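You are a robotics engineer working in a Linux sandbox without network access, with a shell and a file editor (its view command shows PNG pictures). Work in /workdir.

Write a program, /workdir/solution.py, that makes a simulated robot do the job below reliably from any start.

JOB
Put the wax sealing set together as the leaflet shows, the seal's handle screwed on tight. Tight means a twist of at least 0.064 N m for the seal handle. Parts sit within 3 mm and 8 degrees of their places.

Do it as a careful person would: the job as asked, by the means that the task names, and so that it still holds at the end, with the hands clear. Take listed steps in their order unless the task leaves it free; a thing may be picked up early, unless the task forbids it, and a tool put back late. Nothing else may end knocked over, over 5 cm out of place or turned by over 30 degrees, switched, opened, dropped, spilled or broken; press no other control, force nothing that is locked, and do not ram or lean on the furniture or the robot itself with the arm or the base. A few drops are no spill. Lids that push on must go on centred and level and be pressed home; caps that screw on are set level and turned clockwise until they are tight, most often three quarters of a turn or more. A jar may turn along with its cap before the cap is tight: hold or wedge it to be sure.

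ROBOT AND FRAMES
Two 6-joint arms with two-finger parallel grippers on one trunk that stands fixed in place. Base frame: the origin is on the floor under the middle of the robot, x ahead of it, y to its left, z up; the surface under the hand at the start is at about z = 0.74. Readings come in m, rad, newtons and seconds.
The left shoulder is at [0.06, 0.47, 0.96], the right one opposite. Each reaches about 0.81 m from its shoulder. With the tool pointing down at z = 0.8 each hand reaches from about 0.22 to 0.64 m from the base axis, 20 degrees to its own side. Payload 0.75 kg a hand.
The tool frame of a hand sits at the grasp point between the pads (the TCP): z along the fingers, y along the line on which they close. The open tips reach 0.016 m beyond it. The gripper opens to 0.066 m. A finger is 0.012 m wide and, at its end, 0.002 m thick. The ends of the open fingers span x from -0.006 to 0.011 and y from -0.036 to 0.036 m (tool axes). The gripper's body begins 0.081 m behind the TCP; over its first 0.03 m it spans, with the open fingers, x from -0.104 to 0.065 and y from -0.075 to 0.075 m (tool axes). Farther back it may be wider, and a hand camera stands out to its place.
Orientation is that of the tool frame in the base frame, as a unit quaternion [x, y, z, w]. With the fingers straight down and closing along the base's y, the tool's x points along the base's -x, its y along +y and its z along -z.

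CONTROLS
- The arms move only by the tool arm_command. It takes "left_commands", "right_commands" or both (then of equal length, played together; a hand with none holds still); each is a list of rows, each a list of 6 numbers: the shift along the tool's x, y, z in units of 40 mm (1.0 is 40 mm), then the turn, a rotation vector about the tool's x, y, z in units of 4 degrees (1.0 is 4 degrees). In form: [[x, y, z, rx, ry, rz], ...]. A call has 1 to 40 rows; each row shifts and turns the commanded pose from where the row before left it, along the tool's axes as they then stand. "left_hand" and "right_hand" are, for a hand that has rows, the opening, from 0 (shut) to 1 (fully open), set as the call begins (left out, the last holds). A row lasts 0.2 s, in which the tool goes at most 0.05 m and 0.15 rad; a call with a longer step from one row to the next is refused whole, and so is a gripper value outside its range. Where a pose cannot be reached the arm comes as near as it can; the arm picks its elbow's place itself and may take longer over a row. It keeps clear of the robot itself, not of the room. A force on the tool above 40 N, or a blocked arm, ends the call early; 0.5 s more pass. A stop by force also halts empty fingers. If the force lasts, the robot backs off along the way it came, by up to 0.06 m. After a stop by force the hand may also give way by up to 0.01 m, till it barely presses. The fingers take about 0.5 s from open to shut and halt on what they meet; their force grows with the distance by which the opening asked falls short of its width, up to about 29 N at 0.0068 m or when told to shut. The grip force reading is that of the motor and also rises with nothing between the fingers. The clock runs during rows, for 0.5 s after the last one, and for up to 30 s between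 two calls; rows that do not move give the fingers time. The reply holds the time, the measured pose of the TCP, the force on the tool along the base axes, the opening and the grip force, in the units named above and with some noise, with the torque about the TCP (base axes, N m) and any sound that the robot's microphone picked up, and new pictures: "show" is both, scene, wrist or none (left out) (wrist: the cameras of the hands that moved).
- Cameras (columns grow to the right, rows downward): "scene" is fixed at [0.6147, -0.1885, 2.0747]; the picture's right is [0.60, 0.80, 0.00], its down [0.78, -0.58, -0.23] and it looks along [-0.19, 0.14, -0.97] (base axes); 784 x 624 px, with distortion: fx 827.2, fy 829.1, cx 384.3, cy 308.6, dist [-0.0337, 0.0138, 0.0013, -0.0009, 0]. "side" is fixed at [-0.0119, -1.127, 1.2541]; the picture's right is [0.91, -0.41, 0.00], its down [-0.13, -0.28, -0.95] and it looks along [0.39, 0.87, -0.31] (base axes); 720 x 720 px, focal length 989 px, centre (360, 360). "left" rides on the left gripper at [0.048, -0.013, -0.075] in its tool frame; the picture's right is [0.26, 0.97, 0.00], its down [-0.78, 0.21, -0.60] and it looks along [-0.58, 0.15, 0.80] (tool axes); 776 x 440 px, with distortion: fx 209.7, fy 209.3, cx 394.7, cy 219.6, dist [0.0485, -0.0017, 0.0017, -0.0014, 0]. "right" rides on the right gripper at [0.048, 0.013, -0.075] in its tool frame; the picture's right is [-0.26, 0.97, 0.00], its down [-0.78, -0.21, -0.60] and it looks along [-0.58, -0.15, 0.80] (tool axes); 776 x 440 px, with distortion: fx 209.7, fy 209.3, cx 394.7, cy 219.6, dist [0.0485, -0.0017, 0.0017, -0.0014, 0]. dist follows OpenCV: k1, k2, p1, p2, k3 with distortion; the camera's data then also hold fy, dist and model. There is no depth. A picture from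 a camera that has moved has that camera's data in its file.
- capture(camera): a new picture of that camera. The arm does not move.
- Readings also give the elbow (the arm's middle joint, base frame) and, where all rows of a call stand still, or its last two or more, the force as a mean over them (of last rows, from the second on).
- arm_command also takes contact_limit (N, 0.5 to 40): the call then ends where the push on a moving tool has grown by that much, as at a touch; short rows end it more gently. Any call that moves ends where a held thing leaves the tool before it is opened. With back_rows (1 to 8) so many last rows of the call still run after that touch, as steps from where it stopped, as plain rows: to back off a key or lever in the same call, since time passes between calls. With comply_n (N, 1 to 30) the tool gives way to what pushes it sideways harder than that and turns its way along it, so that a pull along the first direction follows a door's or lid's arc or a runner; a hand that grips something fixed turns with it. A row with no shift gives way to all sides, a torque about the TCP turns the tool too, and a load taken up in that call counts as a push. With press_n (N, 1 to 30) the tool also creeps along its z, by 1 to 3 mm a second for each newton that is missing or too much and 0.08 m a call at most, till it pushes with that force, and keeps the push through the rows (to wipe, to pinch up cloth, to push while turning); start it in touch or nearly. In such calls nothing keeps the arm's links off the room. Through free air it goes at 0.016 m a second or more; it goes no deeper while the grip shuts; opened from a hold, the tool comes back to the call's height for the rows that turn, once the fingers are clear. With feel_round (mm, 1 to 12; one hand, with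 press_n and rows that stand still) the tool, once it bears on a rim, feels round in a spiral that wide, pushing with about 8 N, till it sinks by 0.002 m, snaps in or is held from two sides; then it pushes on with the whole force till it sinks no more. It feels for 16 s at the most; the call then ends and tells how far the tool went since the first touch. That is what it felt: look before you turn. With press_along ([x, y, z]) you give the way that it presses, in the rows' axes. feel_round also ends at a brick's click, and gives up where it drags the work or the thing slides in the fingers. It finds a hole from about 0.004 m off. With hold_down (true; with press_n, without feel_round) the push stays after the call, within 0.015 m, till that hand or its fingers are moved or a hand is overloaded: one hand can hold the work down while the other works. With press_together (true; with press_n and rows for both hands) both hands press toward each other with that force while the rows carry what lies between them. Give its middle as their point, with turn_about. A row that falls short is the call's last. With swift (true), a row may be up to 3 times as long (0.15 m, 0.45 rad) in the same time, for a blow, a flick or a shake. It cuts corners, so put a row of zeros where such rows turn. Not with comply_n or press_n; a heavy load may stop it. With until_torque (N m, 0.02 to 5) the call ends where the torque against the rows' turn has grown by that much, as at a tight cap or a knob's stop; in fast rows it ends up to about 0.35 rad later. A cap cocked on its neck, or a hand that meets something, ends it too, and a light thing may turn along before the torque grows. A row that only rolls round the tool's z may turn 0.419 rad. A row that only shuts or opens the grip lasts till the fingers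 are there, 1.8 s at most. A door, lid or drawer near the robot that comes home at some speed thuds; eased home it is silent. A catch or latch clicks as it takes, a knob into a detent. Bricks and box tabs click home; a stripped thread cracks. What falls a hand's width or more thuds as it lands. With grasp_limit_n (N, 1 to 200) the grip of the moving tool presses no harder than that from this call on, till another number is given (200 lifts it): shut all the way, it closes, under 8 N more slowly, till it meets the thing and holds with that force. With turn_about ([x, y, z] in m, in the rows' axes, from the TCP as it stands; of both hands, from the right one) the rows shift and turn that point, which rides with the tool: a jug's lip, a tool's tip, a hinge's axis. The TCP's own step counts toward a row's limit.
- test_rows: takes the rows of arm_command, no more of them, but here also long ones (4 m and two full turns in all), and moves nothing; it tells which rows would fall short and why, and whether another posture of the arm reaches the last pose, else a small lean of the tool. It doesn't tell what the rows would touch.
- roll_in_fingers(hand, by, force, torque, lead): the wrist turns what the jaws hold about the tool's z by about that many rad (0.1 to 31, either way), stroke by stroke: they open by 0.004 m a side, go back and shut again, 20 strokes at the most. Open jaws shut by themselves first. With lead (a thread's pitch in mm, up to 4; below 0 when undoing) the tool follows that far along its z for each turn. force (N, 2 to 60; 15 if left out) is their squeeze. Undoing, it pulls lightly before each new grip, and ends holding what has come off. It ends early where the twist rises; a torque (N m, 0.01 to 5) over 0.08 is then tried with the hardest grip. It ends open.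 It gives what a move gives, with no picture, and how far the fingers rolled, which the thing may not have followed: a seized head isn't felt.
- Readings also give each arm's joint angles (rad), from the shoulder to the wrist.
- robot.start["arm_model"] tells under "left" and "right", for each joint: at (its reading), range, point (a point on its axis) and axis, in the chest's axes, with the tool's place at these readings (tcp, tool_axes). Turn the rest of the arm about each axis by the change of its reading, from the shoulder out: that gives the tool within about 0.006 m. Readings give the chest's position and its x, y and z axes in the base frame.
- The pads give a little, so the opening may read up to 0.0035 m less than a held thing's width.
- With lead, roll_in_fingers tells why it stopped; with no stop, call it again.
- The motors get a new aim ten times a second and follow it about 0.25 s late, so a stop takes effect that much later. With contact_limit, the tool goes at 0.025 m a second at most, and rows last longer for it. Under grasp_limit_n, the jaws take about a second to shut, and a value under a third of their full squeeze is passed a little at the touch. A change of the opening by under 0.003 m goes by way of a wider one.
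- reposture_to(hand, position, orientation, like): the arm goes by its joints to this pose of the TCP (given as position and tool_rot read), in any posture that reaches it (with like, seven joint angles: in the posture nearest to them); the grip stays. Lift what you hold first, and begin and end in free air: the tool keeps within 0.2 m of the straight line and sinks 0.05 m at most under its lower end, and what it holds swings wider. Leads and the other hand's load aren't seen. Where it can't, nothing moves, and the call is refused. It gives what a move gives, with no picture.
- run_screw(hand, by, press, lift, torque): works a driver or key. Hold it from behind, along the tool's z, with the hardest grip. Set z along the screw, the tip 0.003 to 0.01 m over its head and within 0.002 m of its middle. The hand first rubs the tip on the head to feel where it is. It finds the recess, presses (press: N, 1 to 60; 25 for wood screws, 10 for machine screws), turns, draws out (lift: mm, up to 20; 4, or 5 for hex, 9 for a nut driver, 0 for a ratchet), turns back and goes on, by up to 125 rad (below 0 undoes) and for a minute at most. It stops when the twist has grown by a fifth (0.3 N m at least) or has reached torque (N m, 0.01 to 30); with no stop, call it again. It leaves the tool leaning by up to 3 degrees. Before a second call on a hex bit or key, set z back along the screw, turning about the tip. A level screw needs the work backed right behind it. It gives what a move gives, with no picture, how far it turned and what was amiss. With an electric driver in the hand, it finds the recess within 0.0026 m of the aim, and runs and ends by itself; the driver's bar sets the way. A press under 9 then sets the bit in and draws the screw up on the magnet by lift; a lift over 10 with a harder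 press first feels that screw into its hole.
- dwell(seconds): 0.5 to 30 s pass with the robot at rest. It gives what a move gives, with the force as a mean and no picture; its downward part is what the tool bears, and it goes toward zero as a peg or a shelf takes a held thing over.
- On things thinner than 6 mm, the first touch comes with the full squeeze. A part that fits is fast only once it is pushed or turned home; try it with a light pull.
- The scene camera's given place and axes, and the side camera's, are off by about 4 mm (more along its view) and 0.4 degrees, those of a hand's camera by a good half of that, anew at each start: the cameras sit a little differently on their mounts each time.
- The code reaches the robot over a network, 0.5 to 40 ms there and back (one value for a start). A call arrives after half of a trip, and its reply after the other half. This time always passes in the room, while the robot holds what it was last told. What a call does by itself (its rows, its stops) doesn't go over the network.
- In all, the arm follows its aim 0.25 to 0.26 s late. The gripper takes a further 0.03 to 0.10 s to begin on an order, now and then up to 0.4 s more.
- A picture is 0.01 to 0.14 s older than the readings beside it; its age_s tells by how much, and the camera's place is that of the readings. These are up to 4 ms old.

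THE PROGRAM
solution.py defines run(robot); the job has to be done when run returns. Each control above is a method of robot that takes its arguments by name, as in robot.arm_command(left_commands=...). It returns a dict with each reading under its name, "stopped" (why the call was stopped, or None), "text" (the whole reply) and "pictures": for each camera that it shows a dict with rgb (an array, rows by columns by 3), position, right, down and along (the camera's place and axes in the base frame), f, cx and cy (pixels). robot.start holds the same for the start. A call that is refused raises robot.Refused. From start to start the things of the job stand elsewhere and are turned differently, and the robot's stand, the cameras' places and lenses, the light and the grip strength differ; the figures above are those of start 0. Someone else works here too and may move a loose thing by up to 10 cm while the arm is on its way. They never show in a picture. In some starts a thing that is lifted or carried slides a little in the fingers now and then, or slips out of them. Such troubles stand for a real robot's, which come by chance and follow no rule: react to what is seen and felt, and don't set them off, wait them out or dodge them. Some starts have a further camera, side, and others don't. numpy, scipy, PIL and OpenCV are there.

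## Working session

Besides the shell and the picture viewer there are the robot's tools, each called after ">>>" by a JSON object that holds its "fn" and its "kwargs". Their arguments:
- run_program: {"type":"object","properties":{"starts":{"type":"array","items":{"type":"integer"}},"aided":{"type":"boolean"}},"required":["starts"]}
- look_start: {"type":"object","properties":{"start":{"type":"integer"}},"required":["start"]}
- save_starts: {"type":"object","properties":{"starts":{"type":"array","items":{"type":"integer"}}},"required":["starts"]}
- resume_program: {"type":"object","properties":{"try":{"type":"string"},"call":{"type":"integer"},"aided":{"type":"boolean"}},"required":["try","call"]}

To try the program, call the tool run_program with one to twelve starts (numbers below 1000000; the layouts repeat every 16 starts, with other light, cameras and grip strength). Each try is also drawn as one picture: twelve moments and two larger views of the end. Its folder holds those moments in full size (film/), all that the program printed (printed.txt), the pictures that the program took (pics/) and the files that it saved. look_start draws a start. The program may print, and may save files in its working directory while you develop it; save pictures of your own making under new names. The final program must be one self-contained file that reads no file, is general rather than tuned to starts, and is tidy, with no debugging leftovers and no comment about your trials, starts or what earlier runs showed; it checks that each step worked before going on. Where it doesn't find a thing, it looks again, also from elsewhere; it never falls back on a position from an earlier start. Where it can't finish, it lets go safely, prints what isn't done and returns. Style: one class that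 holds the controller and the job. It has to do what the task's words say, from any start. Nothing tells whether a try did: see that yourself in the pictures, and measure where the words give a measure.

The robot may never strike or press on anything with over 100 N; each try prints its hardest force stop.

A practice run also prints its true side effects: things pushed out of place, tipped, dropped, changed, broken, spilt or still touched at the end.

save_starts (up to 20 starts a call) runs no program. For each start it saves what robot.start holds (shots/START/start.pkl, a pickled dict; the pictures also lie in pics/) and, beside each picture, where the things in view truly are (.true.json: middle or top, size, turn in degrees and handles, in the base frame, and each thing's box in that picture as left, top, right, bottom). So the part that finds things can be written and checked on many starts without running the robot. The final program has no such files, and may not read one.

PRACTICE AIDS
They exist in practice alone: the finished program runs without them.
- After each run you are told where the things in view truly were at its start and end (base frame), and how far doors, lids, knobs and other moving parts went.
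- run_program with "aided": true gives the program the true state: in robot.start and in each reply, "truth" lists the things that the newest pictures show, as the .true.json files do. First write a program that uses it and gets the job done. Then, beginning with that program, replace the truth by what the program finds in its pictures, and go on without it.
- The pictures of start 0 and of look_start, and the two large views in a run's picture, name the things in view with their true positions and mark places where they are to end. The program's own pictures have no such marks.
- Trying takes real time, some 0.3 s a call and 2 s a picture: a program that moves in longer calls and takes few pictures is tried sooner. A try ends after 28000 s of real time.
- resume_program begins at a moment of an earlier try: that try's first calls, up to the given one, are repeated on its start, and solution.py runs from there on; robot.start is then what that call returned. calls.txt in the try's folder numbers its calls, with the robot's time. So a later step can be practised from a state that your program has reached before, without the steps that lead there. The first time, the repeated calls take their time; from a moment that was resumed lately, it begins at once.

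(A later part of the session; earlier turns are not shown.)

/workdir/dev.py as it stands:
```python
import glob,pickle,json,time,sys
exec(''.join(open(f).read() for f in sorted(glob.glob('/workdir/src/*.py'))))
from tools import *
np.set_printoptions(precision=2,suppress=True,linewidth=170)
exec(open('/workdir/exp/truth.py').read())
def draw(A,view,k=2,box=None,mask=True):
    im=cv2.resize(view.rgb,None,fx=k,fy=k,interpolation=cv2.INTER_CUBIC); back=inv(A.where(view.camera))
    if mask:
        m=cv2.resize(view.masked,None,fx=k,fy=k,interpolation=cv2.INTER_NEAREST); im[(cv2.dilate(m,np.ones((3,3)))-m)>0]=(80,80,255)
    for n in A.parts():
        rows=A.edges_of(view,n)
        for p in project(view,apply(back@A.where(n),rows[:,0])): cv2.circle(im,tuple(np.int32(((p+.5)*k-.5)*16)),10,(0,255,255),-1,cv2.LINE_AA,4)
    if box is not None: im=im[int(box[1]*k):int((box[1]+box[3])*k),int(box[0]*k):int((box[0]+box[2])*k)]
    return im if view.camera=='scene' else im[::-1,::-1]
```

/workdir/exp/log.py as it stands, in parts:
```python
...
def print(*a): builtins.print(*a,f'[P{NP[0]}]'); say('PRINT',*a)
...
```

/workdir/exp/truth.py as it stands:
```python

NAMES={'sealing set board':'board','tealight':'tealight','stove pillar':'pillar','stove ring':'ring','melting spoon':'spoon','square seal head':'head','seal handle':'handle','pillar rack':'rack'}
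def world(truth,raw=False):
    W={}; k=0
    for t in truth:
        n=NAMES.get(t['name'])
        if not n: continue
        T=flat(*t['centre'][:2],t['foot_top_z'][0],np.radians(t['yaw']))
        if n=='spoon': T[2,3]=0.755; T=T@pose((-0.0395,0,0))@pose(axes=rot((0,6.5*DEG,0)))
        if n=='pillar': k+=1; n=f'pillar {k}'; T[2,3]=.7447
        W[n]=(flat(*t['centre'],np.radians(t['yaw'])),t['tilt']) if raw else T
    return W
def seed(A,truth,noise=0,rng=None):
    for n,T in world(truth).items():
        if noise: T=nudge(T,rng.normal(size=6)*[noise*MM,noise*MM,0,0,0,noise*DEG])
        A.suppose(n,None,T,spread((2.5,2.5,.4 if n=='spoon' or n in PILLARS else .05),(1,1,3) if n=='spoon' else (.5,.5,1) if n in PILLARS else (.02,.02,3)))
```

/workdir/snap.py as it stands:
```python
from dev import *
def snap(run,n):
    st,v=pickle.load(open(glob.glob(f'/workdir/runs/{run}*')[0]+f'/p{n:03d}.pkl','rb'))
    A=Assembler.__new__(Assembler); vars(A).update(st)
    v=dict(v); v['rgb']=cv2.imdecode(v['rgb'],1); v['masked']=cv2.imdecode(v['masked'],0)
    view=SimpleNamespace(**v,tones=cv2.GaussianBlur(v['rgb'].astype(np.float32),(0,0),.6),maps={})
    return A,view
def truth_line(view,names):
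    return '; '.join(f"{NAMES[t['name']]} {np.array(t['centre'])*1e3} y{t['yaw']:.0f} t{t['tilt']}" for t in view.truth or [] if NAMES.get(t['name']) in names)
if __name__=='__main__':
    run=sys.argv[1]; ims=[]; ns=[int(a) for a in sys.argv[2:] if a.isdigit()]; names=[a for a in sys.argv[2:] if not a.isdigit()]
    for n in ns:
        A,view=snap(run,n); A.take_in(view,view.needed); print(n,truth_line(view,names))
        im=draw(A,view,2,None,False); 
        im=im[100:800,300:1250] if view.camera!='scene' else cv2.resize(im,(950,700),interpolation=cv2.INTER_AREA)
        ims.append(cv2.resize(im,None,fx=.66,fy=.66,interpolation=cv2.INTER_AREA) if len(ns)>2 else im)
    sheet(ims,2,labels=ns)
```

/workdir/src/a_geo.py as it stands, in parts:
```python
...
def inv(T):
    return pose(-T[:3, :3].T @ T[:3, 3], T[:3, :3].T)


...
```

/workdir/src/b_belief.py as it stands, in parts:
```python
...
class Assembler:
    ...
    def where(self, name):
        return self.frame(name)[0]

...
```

View /workdir/v/a.png

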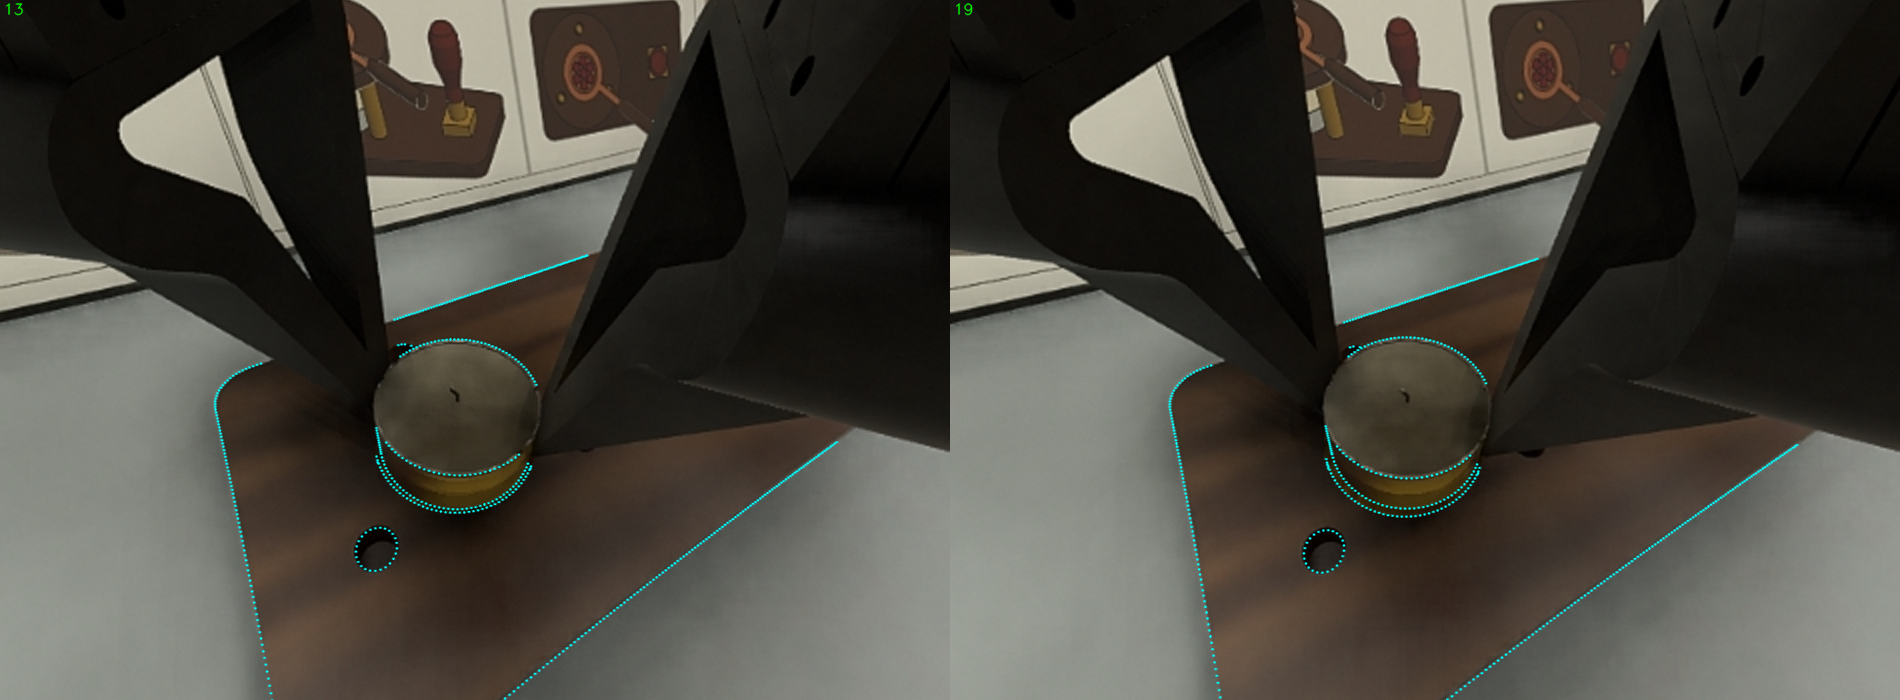

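```bash
cd /workdir; export OMP_NUM_THREADS=1 OPENBLAS_NUM_THREADS=1; L=runs/018_start3/log.txt; sed -n "558,597p;630,642p" $L | grep -v "grip\|settle\|travel" | cut -c1-150 | sed 's/  */ /g'; cat > t17.py <<'EOF'
from snap import *
for n in list(range(93,104))+list(range(108,113)):
    A,v=snap('018_start3',n); B=inv(A.where('board'))
    print(n,*[f"{m[:3]} {(B@A.where(m))[:3,3]*1e3} {np.degrees((B@A.where(m))[:2,2])}" for m in ('ring','spoon')], truth_line(v,['ring','board','spoon']))
EOF
python t17.py
```

```text
 P93 #433 spo/252:89+84 rac/62:90(4mm)
 held spoon [-60.6 -0.4 20.4] ax[-5. 2.] yaw0.1 on board [ 158.2 -127.8 32.5] ax[5.8 0.6] yaw3.8 w 0.0107
 plan spoon cost=0.1077 hand=right grasp=[62.1 0.2 15. ]/-0/175 end=0
 >put spoon board [-36. 0. 67.5]/-35/0 #433 t470/631
 P94 #436 spo/253:77+77 boa/213:98 rac/142:30 rin/29:79
 held spoon [-60.2 -0.2 20.3] ax[-4.5 2.5] yaw-0.1 on board [-34.9 1. 98.2] ax[ 0.2 -1.1] yaw-34.4 w 0.0107
 P95 #438 spo/250:86+85 boa/200:98 rac/141:25 rin/22:77
 held spoon [-60.2 -0.2 20.3] ax[-4.6 3. ] yaw-0.1 on board [-35.3 0.8 87.8] ax[-0.5 -0.7] yaw-34.8 w 0.0107
 c [ 0.2 0.2 -3.7] went [ 1.3 1.5 -3.2] F [-3.7 -4.2 1.2]
 c [-0.7 -0.9 -1.5] went [ 0.1 -0.3 -2. ] F [3.9 5.2 2.6]
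 c [-0.8 -0.7 -0.1] went [-1.1 -1.2 -1.3] F [-4.2 -2.8 0.5]
 P96 #442 spo/249:85+84 boa/189:97 rac/146:18 rin/27:59
 held spoon [-60.1 -0.3 20.3] ax[-4.7 3.1] yaw0.0 on board [-34.6 1.4 81.5] ax[-0.3 0.2] yaw-35.0 w 0.0107
 >sink right [447.2 -22.9 822.8]/-126/174 [-60.1 -0.3 20.3] 0.012 0.6 #442 t481/651
 c [-0.1 0.7 0. ] went [-0.4 0.2 -0.7] F [-0.6 -0.5 1.1]
 c [0.1 0.6 0. ] went [-0.1 -0. -0.1] F [-0.7 -0.4 1.6]
 c [0.2 0.6 0. ] went [-0.4 -0.9 -4.6] F [7.5 7.7 1.1]
 c [ 0.5 1.1 -2.2] went [-0.3 0.4 -0.3] F [-11. -14.3 -1.5]
 c [ 0.7 0.9 -2.2] went [-0.2 0.5 0.1] F [-12.3 -12.5 0.9]
 c [ 0.8 0.5 -2.2] went [1.8 2.9 0.6] F [-2.1 -3.2 2.8]
 c [-0.5 -1.5 -2.2] went [-0.5 -0.4 -3. ] F [-8.7 -9.8 0.3]
 c [-0.1 -1.2 -2.2] went [-0.7 -0.7 -1.2] F [0.8 1.5 2.1]
 c [ 0.4 -0.7 -2.2] went [ 1.9 -0.1 -0.2] F [3.3 3.6 2.5]
 c [-0.9 -0.6 -2.2] went [-0.4 -0.8 -1.6] F [0.5 3.2 3.3]
 c [-0.6 -0. -2.2] went [-0.9 -0.8 -2.6] F [3.1 3.9 3.2]
 c [ 0. 0.5 -2.2] went [ 0.2 0.2 -0.5] F [3.6 4.1 3.3]
 c [-0.1 0.4 -2.2] went [ 0.6 0.4 -0.8] F [-5.3 -6.7 4.5]
 P97 #456 spo/240:88+91 boa/195:96 rac/163:34 rin/33:88
 held spoon [-60.3 -0.3 19.5] ax[-3.8 4.2] yaw-0.1 on board [-34.8 2.2 67.6] ax[ 0.2 -1.4] yaw-35.0 w 0.0107
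 >let_go spoon board #456 t492/667
 P98 #460 spo/353:87+88 boa/167:96 rac/120:30 rin/78:82
 spoon on board [-35. 2.3 67.9] ax[ 0.3 -0.5] yaw-34.8 
>fit head #460 t496/676
 c [-0. 0.6 -2.2] went [ 0.2 0.2 -0.7] F [-2.6 -1.1 3.2]
 c [-0.2 0.5 -2.2] went [-0.1 0.1 -1.8] F [-5.3 -5.3 5. ]
 c [-0.1 0.5 -2.2] went [ 0.2 0.4 -0.1] F [-5.4 -6.5 7.1]
 P106 #487 spo/143:71 hea/130:82+80 boa/96:94 rin/93:85 pil3/48:69 tea/31:61 pil1/23:61
 held head [ 3.9 -0.1 24.4] ax[-9.7 0.2] yaw179.9 on board [ 68.8 -74.6 -0.1] ax[-0.3 -0.2] yaw140.0 w 0.0232
 >let_go head None #487 t523/718
 P107 #491 spo/184:67 hea/176:90 boa/162:91 rin/141:91 tea/40:60 pil3/39:74
>fit spoon #491 t528/724
 plan spoon cost=0.09575 hand=right grasp=[62.1 -0. 15.4]/-0/170 end=0
 >take spoon right [62.1 -0. 15.4]/-0/170 #491 t528/724
93 rin [-35.48   0.96  56.04] [-0.19  0.14] spo [ 158.62 -129.44   33.1 ] [5.93 2.3 ] board [482. -11. 747.] y-91 t0; ring [484.  24. 801.] y-91 t0; spoon [ 353. -207.  765.] y-87 t6
94 rin [-35.49   0.96  56.04] [-0.19  0.14] spo [-35.3    2.46  98.89] [ 0.14 -0.47] board [482. -11. 747.] y-91 t0; ring [484.  24. 801.] y-91 t0; spoon [461.  -9. 835.] y-125 t0
95 rin [-35.58   1.06  56.04] [-0.21  0.12] spo [-35.13   1.    87.51] [-0.07 -0.33] board [482. -11. 747.] y-91 t0; ring [484.  24. 801.] y-91 t0; spoon [461.  -8. 825.] y-126 t1
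96 rin [-35.54   1.11  56.04] [-0.21  0.13] spo [-34.72   1.23  81.57] [-0.17  0.25] board [482. -11. 747.] y-91 t0; ring [484.  24. 801.] y-91 t0; spoon [461.  -9. 819.] y-126 t2
97 rin [-35.53   1.12  56.04] [-0.21  0.13] spo [-34.9    1.99  67.05] [ 0.08 -0.07] board [482. -11. 747.] y-91 t0; ring [484.  24. 802.] y-91 t0; spoon [462.  -9. 805.] y-126 t0
98 rin [-35.57   1.13  56.05] [-0.18  0.13] spo [-35.62   1.88  66.  ] [ 0.36 -1.28] board [482. -11. 747.] y-91 t0; ring [484.  25. 801.] y-91 t0; spoon [462.  -8. 805.] y-126 t0
99 rin [-35.7    1.14  56.04] [-0.12  0.13] spo [-35.05   2.25  67.5 ] [ 0. -0.] board [482. -11. 747.] y-91 t0; ring [484.  25. 801.] y-91 t0; spoon [462.  -8. 805.] y-126 t0
100 rin [-35.7    1.13  56.04] [-0.12  0.13] spo [-35.05   2.25  67.5 ] [ 0. -0.] board [482. -11. 747.] y-91 t0; ring [484.  25. 801.] y-91 t0; spoon [462.  -8. 805.] y-126 t0
101 rin [-35.71   1.13  56.04] [-0.12  0.13] spo [-35.05   2.25  67.5 ] [ 0. -0.] board [482. -11. 747.] y-91 t0; ring [484.  25. 801.] y-91 t0; spoon [462.  -8. 805.] y-126 t0
102 rin [-35.7    1.13  56.04] [-0.13  0.13] spo [-35.05   2.25  67.5 ] [ 0. -0.] board [482. -11. 747.] y-91 t0; ring [484.  25. 801.] y-91 t0; spoon [462.  -8. 805.] y-126 t0
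103 rin [-35.71   1.13  56.04] [-0.13  0.14] spo [-35.05   2.25  67.5 ] [ 0. -0.] board [482. -11. 747.] y-91 t0; ring [484.  25. 801.] y-91 t0; spoon [462.  -8. 805.] y-126 t0
108 rin [-35.81   1.18  56.11] [-0.05  0.21] spo [-35.22   2.63  67.7 ] [0.33 0.04] board [482. -11. 747.] y-91 t0; ring [484.  25. 801.] y-91 t0; spoon [462.  -8. 805.] y-126 t0
109 rin [-35.86   1.21  56.09] [-0.05  0.21] spo [-35.06   2.51  67.73] [ 0.35 -0.02] board [482. -11. 747.] y-91 t0; ring [484.  25. 801.] y-91 t0; spoon [462.  -8. 805.] y-126 t0
110 rin [-35.91   1.24  56.07] [-0.05  0.2 ] spo [-35.1    2.47  67.74] [ 0.4  -0.05] board [482. -11. 747.] y-91 t0; ring [484.  25. 801.] y-91 t0; spoon [462.  -8. 805.] y-126 t0
111 rin [-35.93   1.23  56.07] [-0.05  0.21] spo [-32.28   1.39  77.77] [-0.14  0.53] board [482. -11. 747.] y-91 t0; ring [484.  24. 801.] y-91 t0; spoon [461. -11. 815.] y-125 t1
112 rin [-35.92   1.25  56.06] [-0.06  0.22] spo [-35.92   2.44 102.61] [ 0.53 -0.6 ] board [482. -11. 747.] y-91 t0; ring [484.  24. 801.] y-91 t0; spoon [462.  -7. 839.] y-126 t1
```

```bash
cd /workdir && ls && wc -l src/*.py && cat mk.sh && cat src/a_geo.py
```

```text
__pycache__
bias.py
calib.py
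dev.py
exp
kin.py
mk.sh
old
pics
runs
shots
snap.py
solution.py
src
start0
t1.py
t10.py
t11.py
t12.py
t13.py
t14.py
t15.py
t16.py
t17.py
t2.py
t3.py
t4.py
t5.py
t6.py
t7.py
t8.py
t9.py
tools.py
v
  500 src/a_geo.py
  104 src/a_scene.py
  187 src/b_belief.py
  171 src/c_move.py
  115 src/d_find.py
  152 src/e_hand.py
  182 src/f_job.py
 1411 total
#!/bin/sh
cd /workdir; cat src/*.py exp/truth.py exp/log.py "$@" > solution.py; python -m py_compile solution.py
"""Puts the wax sealing set together: tealight, pillars, ring, spoon, seal head, seal handle.

The program keeps one belief (an extended Kalman filter) about the arms' joint errors, the cameras'
mounts and the pose of every part. Each picture corrects it by matching the parts' edges, and every
grasp and every placing is steered by that belief and checked in a new picture.
"""
from itertools import product
from types import SimpleNamespace

import cv2
import numpy as np
from scipy.spatial import cKDTree
from scipy.spatial.transform import Rotation

MM, DEG = 1e-3, np.pi / 180
UP = np.array([0.0, 0.0, 1.0])
TABLE, LEAFLET_LEAN = 0.74, 26 * DEG


# ------------------------------------------------------------------ rigid motions

def rot(vector):
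    return cv2.Rodrigues(np.array(vector, float))[0]


def rotvec(matrix):
    return Rotation.from_matrix(matrix).as_rotvec()


def pose(position=(0, 0, 0), axes=None):
    T = np.eye(4)
    T[:3, 3] = position
    if axes is not None:
        T[:3, :3] = axes
    return T


def flat(x, y, z, yaw=0.0):
    return pose((x, y, z), rot((0, 0, yaw)))


def inv(T):
    return pose(-T[:3, :3].T @ T[:3, 3], T[:3, :3].T)


def apply(T, points):
    return np.asarray(points, float) @ T[:3, :3].T + T[:3, 3]


def nudge(T, step):
    """T shifted by step[:3] and turned about its own origin by step[3:], both in the outer axes."""
    return pose(T[:3, 3] + step[:3], rot(step[3:]) @ T[:3, :3])


def gap(A, B):
    """The step that nudges A to B."""
    return np.r_[B[:3, 3] - A[:3, 3], rotvec(B[:3, :3] @ A[:3, :3].T)]


def raised(T, height):
    return pose(T[:3, 3] + height * UP, T[:3, :3])


def yaw_of(T):
    return np.arctan2(T[1, 0], T[0, 0])


def tilt_of(T):
    return np.arccos(np.clip(T[..., 2, 2], -1, 1))


def wrap(angle, period=2 * np.pi):
    return (angle + period / 2) % period - period / 2


def norm(v):
    return np.linalg.norm(v, axis=-1)


def unit(v):
    return v / np.maximum(norm(v), 1e-12)[..., None]


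def heading(angle):
    return np.stack([np.cos(angle), np.sin(angle), np.zeros_like(angle, float)], -1)


def lever(point):
    """Turns a small motion given at the origin into the same motion given at point."""
    A = np.eye(6)
    A[:3, 3:] = np.cross(point, np.eye(3))
    return A


def spread(shift, turn):
    """Variances of a pose from its doubt in mm and degrees (one number or three for each)."""
    return np.diag(np.r_[np.ones(3) * shift * MM, np.ones(3) * turn * DEG] ** 2)


# ------------------------------------------------------------------ solids and their edges

def edge_rows(points, tangents, one, other, sharp):
    """Edge samples as rows of point, tangent, the normals of the two faces, and whether they form a crease."""
    return np.stack(np.broadcast_arrays(points, tangents, one, other, np.full(3, float(sharp))), 1)


def lathe(profile, at=(0, 0, 0), axes=None, hole=False, bands=(), unseen=()):
    """A solid of revolution, or a round hole, from (radius, height) pairs in mm, bottom first."""
    r, z = np.array(profile, float).T * MM
    frame = pose(np.array(at) * MM, axes)
    back = inv(frame)
    walls = unit(np.c_[np.diff(z), -np.diff(r)]) * (-1 if hole else 1)
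    faces = np.vstack([[0, 1 if hole else -1], walls, [0, 1]])
    rims = [np.zeros((0, 5, 3))]
    for i in set(range(len(r))) - set(unseen):
        out = heading(np.linspace(0, 2 * np.pi, max(16, int(2 * np.pi * r[i] / MM)), endpoint=False))
        one, other = ((m[0] * out + m[1] * UP) @ frame[:3, :3].T for m in faces[i:i + 2])
        rims.append(edge_rows(apply(frame, r[i] * out + z[i] * UP), np.cross(UP, out) @ frame[:3, :3].T,
                              one, other, faces[i] @ faces[i + 1] < 0.75 or i in bands))
    heights = np.zeros(0) if hole else np.arange(z[0] + MM / 2, z[-1], MM)
    radii, slopes = np.interp(heights, z, r), walls[np.searchsorted(z, heights) - 1]

    def depth(points):
        p = apply(back, points)
        side = np.interp(p[..., 2], z, r) - np.hypot(p[..., 0], p[..., 1])
        return np.minimum(np.minimum(side, z[-1] - p[..., 2] + hole), p[..., 2] - z[0])

    def flanks(eye):
        eye = apply(back, eye)
        cosine = (radii - slopes[:, 1] / slopes[:, 0] * (eye[2] - heights)) / (np.hypot(*eye[:2]) + 1e-9)
        for side in (-1, 1):
            out = heading(np.arctan2(eye[1], eye[0]) + side * np.arccos(np.clip(cosine, -1, 1)))
            rows = np.stack([radii[:, None] * out + heights[:, None] * UP - back[:3, 3],
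                             slopes[:, :1] * UP - slopes[:, 1:] * out, out], 1)
            yield rows[np.abs(cosine) < 0.97] @ frame[:3, :3].T

    return SimpleNamespace(hole=hole, depth=depth, rims=np.concatenate(rims), flanks=flanks)


def slab(size, at=(0, 0, 0), radius=0.0, hole=False):
    """A box, or a pocket, with its upright edges rounded; sizes in mm, at is the middle of its base."""
    half, height, at, radius = np.array(size[:2]) / 2 * MM, size[2] * MM, np.array(at) * MM, radius * MM
    arc = np.linspace(0, np.pi / 2, 7) if radius else [0.0]
    corners = np.array([at + np.r_[(half - radius) * sign, 0] + radius * heading(a + k * np.pi / 2)
                        for k, sign in enumerate([(1, 1), (-1, 1), (-1, -1), (1, -1)]) for a in arc])
    sides = np.roll(corners, -1, 0) - corners
    walls = unit(np.cross(sides, UP)) * (-1 if hole else 1)

    def line(start, along, one, other, sharp=True):
        count = max(1, round(norm(along) / MM))
        return edge_rows(start + (np.arange(count)[:, None] + 0.5) / count * along, unit(along), one, other, sharp)

    rims = [line(c, s, w, UP if hole else -UP) for c, s, w in zip(corners, sides, walls)]
    rims += [line(c + height * UP, s, w, UP) for c, s, w in zip(corners, sides, walls)]
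    if not hole:
        rims += [line(c, height * UP, walls[i], walls[i - 1], not radius) for i, c in enumerate(corners)]

    def depth(points):
        p = points - at
        x, y = (np.abs(p[..., k]) - half[k] + radius for k in (0, 1))
        side = radius - np.hypot(np.maximum(x, 0), np.maximum(y, 0)) - np.minimum(np.maximum(x, y), 0)
        return np.minimum(np.minimum(side, height - p[..., 2] + hole), p[..., 2])

    return SimpleNamespace(hole=hole, depth=depth, rims=np.concatenate(rims), flanks=lambda eye: ())


def shape(*pieces):
    """Solids less holes, with the box round them all and points on their skin."""
    rims = np.concatenate([piece.rims for piece in pieces])
    body = SimpleNamespace(pieces=pieces, rims=rims, low=rims[:, 0].min(0) - MM, high=rims[:, 0].max(0) + MM)
    top = np.array(list(product(*(np.arange(body.low[k], body.high[k], 5 * MM) for k in (0, 1)), [body.high[2] - MM])))
    body.skin = np.concatenate([rims[::4, 0], top[depth_in(body, top) > -0.5 * MM]])
    return body


def depth_in(body, points):
    """About how far the points lie inside a shape; below 0 outside."""
    depth = np.max([piece.depth(points) for piece in body.pieces if not piece.hole], 0)
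    for piece in body.pieces:
        if piece.hole:
            depth = np.minimum(depth, -piece.depth(points))
    return depth


def hidden_by(body, points, eye):
    """Which points a shape hides from eye (all in the shape's frame)."""
    ray = unit(eye - points) + 1e-9
    a, b = (body.low - points) / ray, (body.high - points) / ray
    near = np.maximum(np.minimum(a, b).max(1), 0.3 * MM)
    far = np.minimum(np.maximum(a, b).min(1), norm(eye - points))
    hidden = far > near
    if hidden.any():
        t = near[hidden, None] + (far - near)[hidden, None] * np.linspace(0, 1, 20) ** 1.5
        hidden[hidden] = (depth_in(body, points[hidden, None] + t[..., None] * ray[hidden, None]) > 0.12 * MM).any(1)
    return hidden


# ------------------------------------------------------------------ the arms

SIDES, OTHER = {"left": 1, "right": -1}, {"left": "right", "right": "left"}
UPPER_ARM, FOREARM, HAND = np.array([0.05955, 0, 0.3]), 0.3, 0.1997
LOW, HIGH = np.array([-2.9, -1.75, 0.55, -2.9, 0.2, -2.9]), np.array([2.9, 1.18, 3.0, 2.9, 2.1, 2.9])
SAG, FRICTION = np.array([0, -12, 3, 0, -4, 0]) * 1e-3, np.array([1.5, 15, 2.5, 1, 1.5, 1.5]) * 1e-3
STIFFNESS = np.array([43, 265, 227, 20, 70, 10])
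JAW, TIP = 0.066, np.array([2.8, 0, 16.5]) * MM
MOUNTS = {"left": pose(np.array([47.7, -12.6, -75.2]) * MM, rot(np.array([-31.15, -23.96, 72.42]) * DEG)),
          "right": pose(np.array([47.7, 12.6, -75.2]) * MM, rot(np.array([-25.65, -33.38, 100.8]) * DEG))}
FINGER = np.array([[(7.7, 0, 16.6), (7.7, 2.6, 16.5), (-2, 2.6, 16.5), (-2, 0, 16.6)],
                   [(17.6, 4.5, -32), (17.6, 23, -32), (-19.5, 23, -32), (-19.5, 4.8, -32)],
                   [(23, 5, -42), (24, 28, -42), (-23, 28, -42), (-23, 5.8, -42)],
                   [(24, 6, -72), (24, 34, -72), (-30, 34, -60), (-30, 7, -60)]]) * MM
HOUSING = np.array([list(product(x, y, z)) for x, y, z in [
    ((-30, 30), (-75, 75), (-130, -72)), ((30, 65), (-36, 36), (-120, -72)), ((-112, -30), (-32, 32), (-145, -81))]]) * MM
FINGER_EDGES = np.array([[(7.95, 3.2, 15), (13.6, 14.8, -12.6)], [(-3, 0.33, 13.9), (-21.7, 5.4, -38.3)]]) * MM


def shoulder(hand):
    return np.array([0.06, 0.47 * SIDES[hand], 0.96])


def forward(hand, q):
    """The tool's pose at these joint angles, a point on each joint's axis, and the axes."""
    roll, pitch = -SIDES[hand] * UP, np.array([0.0, 1.0, 0.0])
    links = (0 * UP, UPPER_ARM, FOREARM * UP, 0 * UP, 0 * UP, HAND * UP)
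    R, p, points, axes = np.eye(3), shoulder(hand), [], []
    for axis, angle, link in zip((roll, pitch, pitch, roll, pitch, roll), q, links):
        points.append(p)
        axes.append(R @ axis)
        R = R @ rot(axis * angle)
        p = p + R @ link
    return pose(p, R), np.array(points), np.array(axes)


def jacobian(hand, q, point):
    """How the tool moves at a point (base frame) with each joint."""
    _, points, axes = forward(hand, q)
    return np.c_[np.cross(axes, point - points), axes].T


def backward(hand, T):
    """The joint angles for poses of the tool, elbow up; the arm is stretched where it falls short."""
    x, y, z = np.moveaxis(T[..., :3, 3] - HAND * T[..., :3, 2] - shoulder(hand), -1, 0)
    upper, crank = norm(UPPER_ARM), np.arctan2(UPPER_ARM[0], UPPER_ARM[2])
    bend = np.arccos(np.clip((x * x + y * y + z * z - upper ** 2 - FOREARM ** 2) / (2 * upper * FOREARM), -1, 1))
    swing = np.arctan2(y, x)
    lift = np.arctan2(np.hypot(x, y), z) - np.arctan2(FOREARM * np.sin(bend), upper + FOREARM * np.cos(bend))
    out, sine, cosine = heading(swing), np.sin(lift + bend)[..., None], np.cos(lift + bend)[..., None]
    M = np.stack([cosine * out - sine * UP, np.cross(UP, out), sine * out + cosine * UP], -2) @ T[..., :3, :3]
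    s = -SIDES[hand]
    return np.stack([s * swing, lift - crank, bend + crank, s * np.arctan2(M[..., 1, 2], M[..., 0, 2]),
                     tilt_of(M), s * np.arctan2(M[..., 2, 1], -M[..., 2, 0])], -1)


def bearing(hand, point):
    """The azimuth of a point as seen from a shoulder."""
    return np.arctan2(*(point - shoulder(hand))[1::-1])


def pointing(tip, azimuth, lean):
    """The tool's pose with the fingertips at tip, leaning toward azimuth, closing along a level line."""
    R = rot((0, 0, azimuth)) @ rot((0, np.pi - lean, 0))
    return pose(np.asarray(tip) - R @ TIP, R)


def both_fingers(points, width):
    """Points of one finger, given from its inner face, on both fingers at this opening."""
    return np.array([(points + [0, width / 2, 0]) * [1, side, 1] for side in (1, -1)])


def depth_in_hand(points, width):
    """About how far points (tool frame) lie inside the hand; below 0 outside."""
    x, y, z = points[:, 0], np.abs(points[:, 1]) - width / 2, points[:, 2]
    front, back, inner, outer = (np.interp(-z, -FINGER[:, 0, 2], FINGER[:, corner, axis])
                                 for corner, axis in ((0, 0), (2, 0), (0, 1), (1, 1)))
    depths = [np.min([front - x, x - back, y - inner, 0.9 * (outer - y), FINGER[0, 0, 2] - z], 0)]
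    return np.max(depths + [np.minimum(points - box[0], box[-1] - points).min(1) for box in HOUSING], 0)


# ------------------------------------------------------------------ the parts

STOVE, POCKET = np.array([-36, 0, 0]), np.array([54, 0, 0])
HOLES = 31 * heading(np.array([90, 210, 330]) * DEG)
RACK_HOLES = np.array([pose((x * MM, 0, 4.7 * MM)) for x in (-69, -23, 23, 69)])
PILLARS = ("pillar 1", "pillar 2", "pillar 3")
SHAPES = {
    "board": shape(slab((170, 92, 14), radius=10.3), lathe([(19.6, 11.3), (19.6, 14)], STOVE, hole=True),
                   slab((25, 25, 3.6), POCKET + 10.4 * UP, hole=True),
                   *(lathe([(4, 6), (4, 14)], STOVE + at, hole=True, unseen=[0]) for at in HOLES)),
    "rack": shape(slab((180, 50, 11.7))),
    "tealight": shape(lathe([(18.7, 0), (18.7, 15)])),
    **dict.fromkeys(PILLARS, shape(lathe([(2.9, 0), (3.9, 1.8), (3.9, 7)], unseen=[2]), lathe([(6, 7), (6, 49)]),
                                   lathe([(3.9, 49), (3.9, 54.2), (2.9, 56)], unseen=[0]))),
    "ring": shape(lathe([(42, 0), (42, 9.7)]), lathe([(17, 0), (17, 9.7)], hole=True),
                  *(lathe([(4.4, 0), (4.4, 9.7)], at, hole=True) for at in HOLES)),
    "spoon": shape(lathe([(20.9, -1.8), (20.9, 0)]), lathe([(10, -14), (16, -1.8)], unseen=[1]),
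                   lathe([(14.8, -1), (14.8, 0)], hole=True, unseen=[0]), slab((24.5, 5.7, 1.8), (32.9, 0, -1.8)),
                   lathe([(3.5, 0), (5.7, 7), (5.7, 55.3)], (44.9, 0, 0.3), rot((0, 88 * DEG, 0)))),
    "head": shape(slab((23.8, 23.8, 12)), lathe([(2, 12), (2, 20.6)], unseen=[0])),
    "handle": shape(lathe([(7, 0), (7, 13.3), (6.3, 23.5), (11.6, 41.2), (11.85, 56.7), (8.9, 63.8)], bands=[1])),
}


def part(seat, turns, entry, pinch, width, aside=(0,), azimuths=range(0, 360, 15), rolls=(0,), opening=20):
    """How a part is handled (mm, degrees).

    seat: its place on the board; turns: by how much it may be turned there; entry: how far over its seat
    it first meets the work; pinch, width: where the fingertips take it, and how wide it is there;
    aside, azimuths, rolls: how the hand may stand off, face and roll; opening: the play of the open fingers.
    """
    grasps = [pointing((pinch + off * heading((azimuth + 90) * DEG) + 2 * np.sin(2 * lean) * UP) * MM, azimuth * DEG, lean)
              @ pose(TIP) @ pose(axes=rot((roll * DEG, 0, 0))) @ pose(-TIP)
              for off, azimuth, lean, roll in product(aside, azimuths, np.arange(0, 91, 5) * DEG, rolls)]
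    seats = [flat(*np.array(seat[:3], float) * MM, (seat[3] + turn) * DEG) for turn in range(0, 360, turns)]
    return SimpleNamespace(seats=np.array(seats), grasps=np.array(grasps), turns=turns * DEG, entry=entry * MM,
                           width=width * MM, opening=min((width + opening) * MM, JAW))


PARTS = {
    "tealight": part((-36, 0, 11.3, 0), 15, 2.7, (0, 0, 8), 37.5),
    **{name: part((*(STOVE + at)[:2], 7, 0), 15, 7, (0, 0, 30), 12) for name, at in zip(PILLARS, HOLES)},
    "ring": part((-36, 0, 56, 0), 120, 7, (0, 0, 4), 25, (-29.5, 29.5), opening=18),
    "spoon": part((-36, 0, 67.5, -35), 360, 12, (62, 0, -2), 11.4, (0,), (0, 180), range(-30, 31, 10)),
    "head": part((54, 0, 10.4, 0), 90, 3.6, (0, 0, 7.5), 24, (0,), (0, 90, 180, 270)),
    "handle": part((54, 0, 27.3, 0), 15, 3.7, (0, 0, 43), 23.5),
}
UNDER = {"ring": PILLARS, "spoon": ("ring",), "handle": ("head",)}
KNOB, PAD, HANDLE_HOME = np.array([0, 0, 49]) * MM, np.array([0, 0, 8]) * MM, 22.4 * MM


# ------------------------------------------------------------------ pictures

def make_view(picture):
    """A picture with its lens, the place given for it, and an empty mask of what hides the room."""
    u, _, v = np.linalg.svd(np.column_stack([picture["right"], picture["down"], picture["along"]]))
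    rgb = np.asarray(picture["rgb"])
    return SimpleNamespace(
        rgb=rgb, size=np.array(rgb.shape[1::-1]), given=pose(picture["position"], u @ v),
        focal=np.array([picture["f"], picture.get("fy", picture["f"])]),
        centre=np.array([picture["cx"], picture["cy"]]), dist=np.array(picture.get("dist", np.zeros(5)), float),
        tones=cv2.GaussianBlur(rgb.astype(np.float32), (0, 0), 0.6), masked=np.zeros(rgb.shape[:2], np.uint8),
        maps={})


def project(view, points):
    """Pixels of points given in the camera's frame."""
    z = np.maximum(points[..., 2], 1e-3)
    x, y = np.clip(points[..., 0] / z, -3, 3), np.clip(points[..., 1] / z, -3, 3)
    k1, k2, p1, p2, k3 = view.dist
    r = x * x + y * y
    gain = 1 + r * (k1 + r * (k2 + r * k3))
    return np.stack([x * gain + 2 * p1 * x * y + p2 * (r + 2 * x * x),
                     y * gain + 2 * p2 * x * y + p1 * (r + 2 * y * y)], -1) * view.focal + view.centre


def shows(view, pixels):
    index = np.clip(np.rint(pixels), 0, view.size - 1).astype(int)
    return ((pixels > 3) & (pixels < view.size - 4)).all(-1) & (view.masked[index[..., 1], index[..., 0]] == 0)


def mask_hull(view, points, margin):
    hull = cv2.convexHull(np.rint(project(view, points.reshape(-1, 3))).astype(np.int32))
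    cv2.fillConvexPoly(view.masked, hull, 1)
    cv2.polylines(view.masked, [hull], True, 1, 2 * margin + 1)


def outline(view, body, T, others=()):
    """The edges that the view shows of a shape at T (camera frame), as rows of point, tangent, outward."""
    eye = inv(T)[:3, 3]
    stride = max(1, round(2.4 * norm(eye - (body.low + body.high) / 2) / view.focal[0] / MM))
    rims = body.rims[::stride]
    one, other = (((eye - rims[:, 0]) * rims[:, k]).sum(1) > 0 for k in (2, 3))
    border = one != other
    edge = border | (one & other & (rims[:, 4, 0] > 0))
    rows = np.stack([rims[:, 0], rims[:, 1], (rims[:, 2] + rims[:, 3]) * border[:, None]], 1)[edge]
    rows = np.concatenate([rows] + [f[::stride] for piece in body.pieces for f in piece.flanks(eye)])
    seen = apply(T, rows[:, 0])
    rows = rows[(seen[:, 2] > 0.02) & shows(view, project(view, seen))]
    for blocker, U in [(body, T), *others]:
        back = inv(U)
        rows = rows[~hidden_by(blocker, apply(back @ T, rows[:, 0]), back[:3, 3])]
    if len(rows) < 2:
        return rows
    pixels, normals = edge_pixels(view, T, rows)
    a, b = cKDTree(pixels).query_pairs(3.2, output_type="ndarray").T
    aside = np.abs(((pixels[a] - pixels[b]) * normals[a]).sum(1))
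    behind = np.abs(((rows[a, 0] - rows[b, 0]) * unit(eye - rows[a, 0])).sum(1))
    twins = (np.abs((normals[a] * normals[b]).sum(1)) > 0.9) & ((aside > 0.6) | (behind > 2 * stride * MM))
    blurred = np.r_[a[twins], b[twins]]
    return np.delete(rows, blurred[norm(rows[blurred, 2]) == 0], 0)


def edge_pixels(view, T, rows):
    """Where edge rows fall in the picture, and their normals there, pointing out of the shape."""
    pixels, ahead, out = (project(view, apply(T, rows[:, 0] + step * 1e-4)) for step in (0, rows[:, 1], rows[:, 2]))
    normals = unit(ahead - pixels)[:, ::-1] * [1, -1]
    return pixels, normals * np.where(((out - pixels) * normals).sum(1) < 0, -1, 1)[:, None]


def find_edges(view, pixels, normals, reach):
    """For each pixel the offset of the likeliest edge along its normal, and that edge's strength."""
    offsets = np.arange(-reach - 1, reach + 1.01, 0.5)
    profile = 0
    for side in (-0.7, 0.7):
        at = (pixels + side * normals[:, ::-1] * [1, -1])[:, None] + normals[:, None] * offsets[:, None]
        profile = profile + cv2.remap(view.tones, at.astype(np.float32), None, cv2.INTER_CUBIC,
                                      borderMode=cv2.BORDER_REPLICATE) / 2
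    scale = 2 * np.sqrt(np.maximum(profile.mean(1, keepdims=True), 0) + 8)
    strength = norm((profile[:, 2:] - profile[:, :-2]) / scale)
    middle = strength[:, 1:-1]
    peak = (middle >= strength[:, :-2]) & (middle > strength[:, 2:])
    best = (peak * np.sqrt(middle) * np.exp(-0.5 * (offsets[2:-2] / (0.6 * reach)) ** 2)).argmax(1)
    index = np.arange(len(pixels))
    a, b, c = (strength[index, best + k] for k in range(3))
    return offsets[best + 2] + np.clip(0.25 * (c - a) / np.maximum(2 * b - a - c, 1e-6), -0.25, 0.25), b * peak[index, best]


def edge_maps(view, blur):
    """How much each pixel looks like an edge, as a vector at twice the angle of the edge's normal."""
    if not view.maps:
        roots = np.sqrt(view.tones + 8)
        dx, dy = cv2.Sobel(roots, -1, 1, 0, scale=1 / 8), cv2.Sobel(roots, -1, 0, 1, scale=1 / 8)
        xx, xy, yy = (cv2.transform(a * b, np.ones((1, 3))) for a, b in ((dx, dx), (dx, dy), (dy, dy)))
        strength = np.sqrt(xx + yy) + 1e-6
        gain = strength / (strength + 0.35) / (cv2.magnitude(xx - yy, 2 * xy) + 1e-6)
        gain *= np.minimum(strength / cv2.dilate(strength, np.ones((3, 3))), 1) ** 2 * (view.masked == 0)
        view.maps[0] = np.dstack([(xx - yy) * gain, 2 * xy * gain])
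    if blur not in view.maps:
        view.maps[blur] = cv2.GaussianBlur(view.maps[0], (0, 0), blur) * (1 + blur)
    return view.maps[blur]


def edge_scores(view, poses, rows, blur):
    """How well the edge rows fit the picture at each of many poses (camera frame)."""
    turn, shift = poses[:, :3, :3].transpose(0, 2, 1), poses[:, None, :3, 3]
    pixels = project(view, rows[:, 0] @ turn + shift)
    x, y = np.moveaxis(unit(project(view, (rows[:, 0] + 1e-4 * rows[:, 1]) @ turn + shift) - pixels), -1, 0)
    found = cv2.remap(edge_maps(view, blur), pixels.astype(np.float32), None, cv2.INTER_LINEAR)
    return np.maximum(found[..., 0] * (y * y - x * x) - found[..., 1] * 2 * x * y, -0.05).mean(1)


def nudged_poses(T, steps):
    poses = np.tile(T, (len(steps), 1, 1))
    poses[:, :3, :3] = Rotation.from_rotvec(steps[:, 3:]).as_matrix() @ T[:3, :3]
    poses[:, :3, 3] += steps[:, :3]
    return poses


def search_edges(view, T, rows, doubt, pixels, rng):
    """The step from T, drawn by its doubt (that many pixels wide), at which the edge rows fit best."""
    rows = rows[::max(1, len(rows) // 70)]
    root = np.linalg.cholesky(doubt)
    best, width, count = np.zeros((1, 6)), 1.2, int(np.clip(250 * pixels, 400, 3000))
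    while True:
        draws = np.r_[best, best[rng.integers(len(best), size=count)] + width * rng.normal(size=(count, 6))]
        blur = int(np.clip(round(width * pixels / 3), 1, 3))
        scores = edge_scores(view, nudged_poses(T, draws @ root.T), rows, blur) - 0.002 * (draws ** 2).sum(1)
        best = draws[np.argsort(-scores)[:12]]
        if width * pixels < 1.0:
            return root @ best[0]
        width, count = width * 0.45, max(400, count * 2 // 3)


def pixel_slopes(view, T, rows, normals):
    """How far each edge row moves along its normal in the picture for a step of T."""
    points = apply(T, rows[:, 0])
    slopes = np.column_stack([((project(view, points + step) - project(view, points)) * normals).sum(1) / 1e-5
                              for step in np.eye(3) * 1e-5])
    return np.c_[slopes, np.cross(points - T[:3, 3], slopes)]


def fit_edges(view, T, rows, doubt, step):
    """Refines the step from T; gives it, the picture's information on it, and the share of edges found."""
    prior = np.zeros((7, 7))
    prior[:6, :6], prior[6, 6] = np.linalg.inv(doubt), 1 / 0.25 ** 2
    guess, border = np.r_[step, 0.0], norm(rows[:, 2]) > 0
    for reach in (3, 2, 1.5):
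        U = nudge(T, guess[:6])
        pixels, normals = edge_pixels(view, U, rows)
        slopes = np.c_[pixel_slopes(view, U, rows, normals), border]
        offsets, strength = find_edges(view, pixels, normals, reach)
        wanted = offsets + slopes[:, :6] @ guess[:6]
        trust = np.clip(strength / 0.25 - 0.6, 0, 1) / (0.3 ** 2 * max(2, len(rows) / 40))
        for _ in range(3):
            misses = wanted - slopes @ guess
            weights = trust / (1 + (misses / (reach / 3)) ** 2) ** 2
            information = slopes.T @ (slopes * weights[:, None])
            guess = np.linalg.solve(information + prior, slopes.T @ (weights * wanted))
    swell = information[:6, 6]
    return (guess[:6], information[:6, :6] - np.outer(swell, swell) / (information[6, 6] + prior[6, 6]),
            np.mean((np.abs(misses) < 0.8) & (strength > 0.25)))


def locate(view, T, rows, doubt, rng):
    """Finds edge rows near the pose T (camera frame): the pose, the information on it, the share of edges."""
    doubt = doubt + spread(0.1, 0.1)
    slopes = pixel_slopes(view, T, rows, edge_pixels(view, T, rows)[1])
    pixels = np.sqrt(np.mean((slopes @ doubt * slopes).sum(1)))
    step = search_edges(view, T, rows, doubt, pixels, rng) if pixels > 0.9 else np.zeros(6)
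    step, information, share = fit_edges(view, T, rows, doubt, step)
    return SimpleNamespace(pose=nudge(T, step), information=information, share=share)
```

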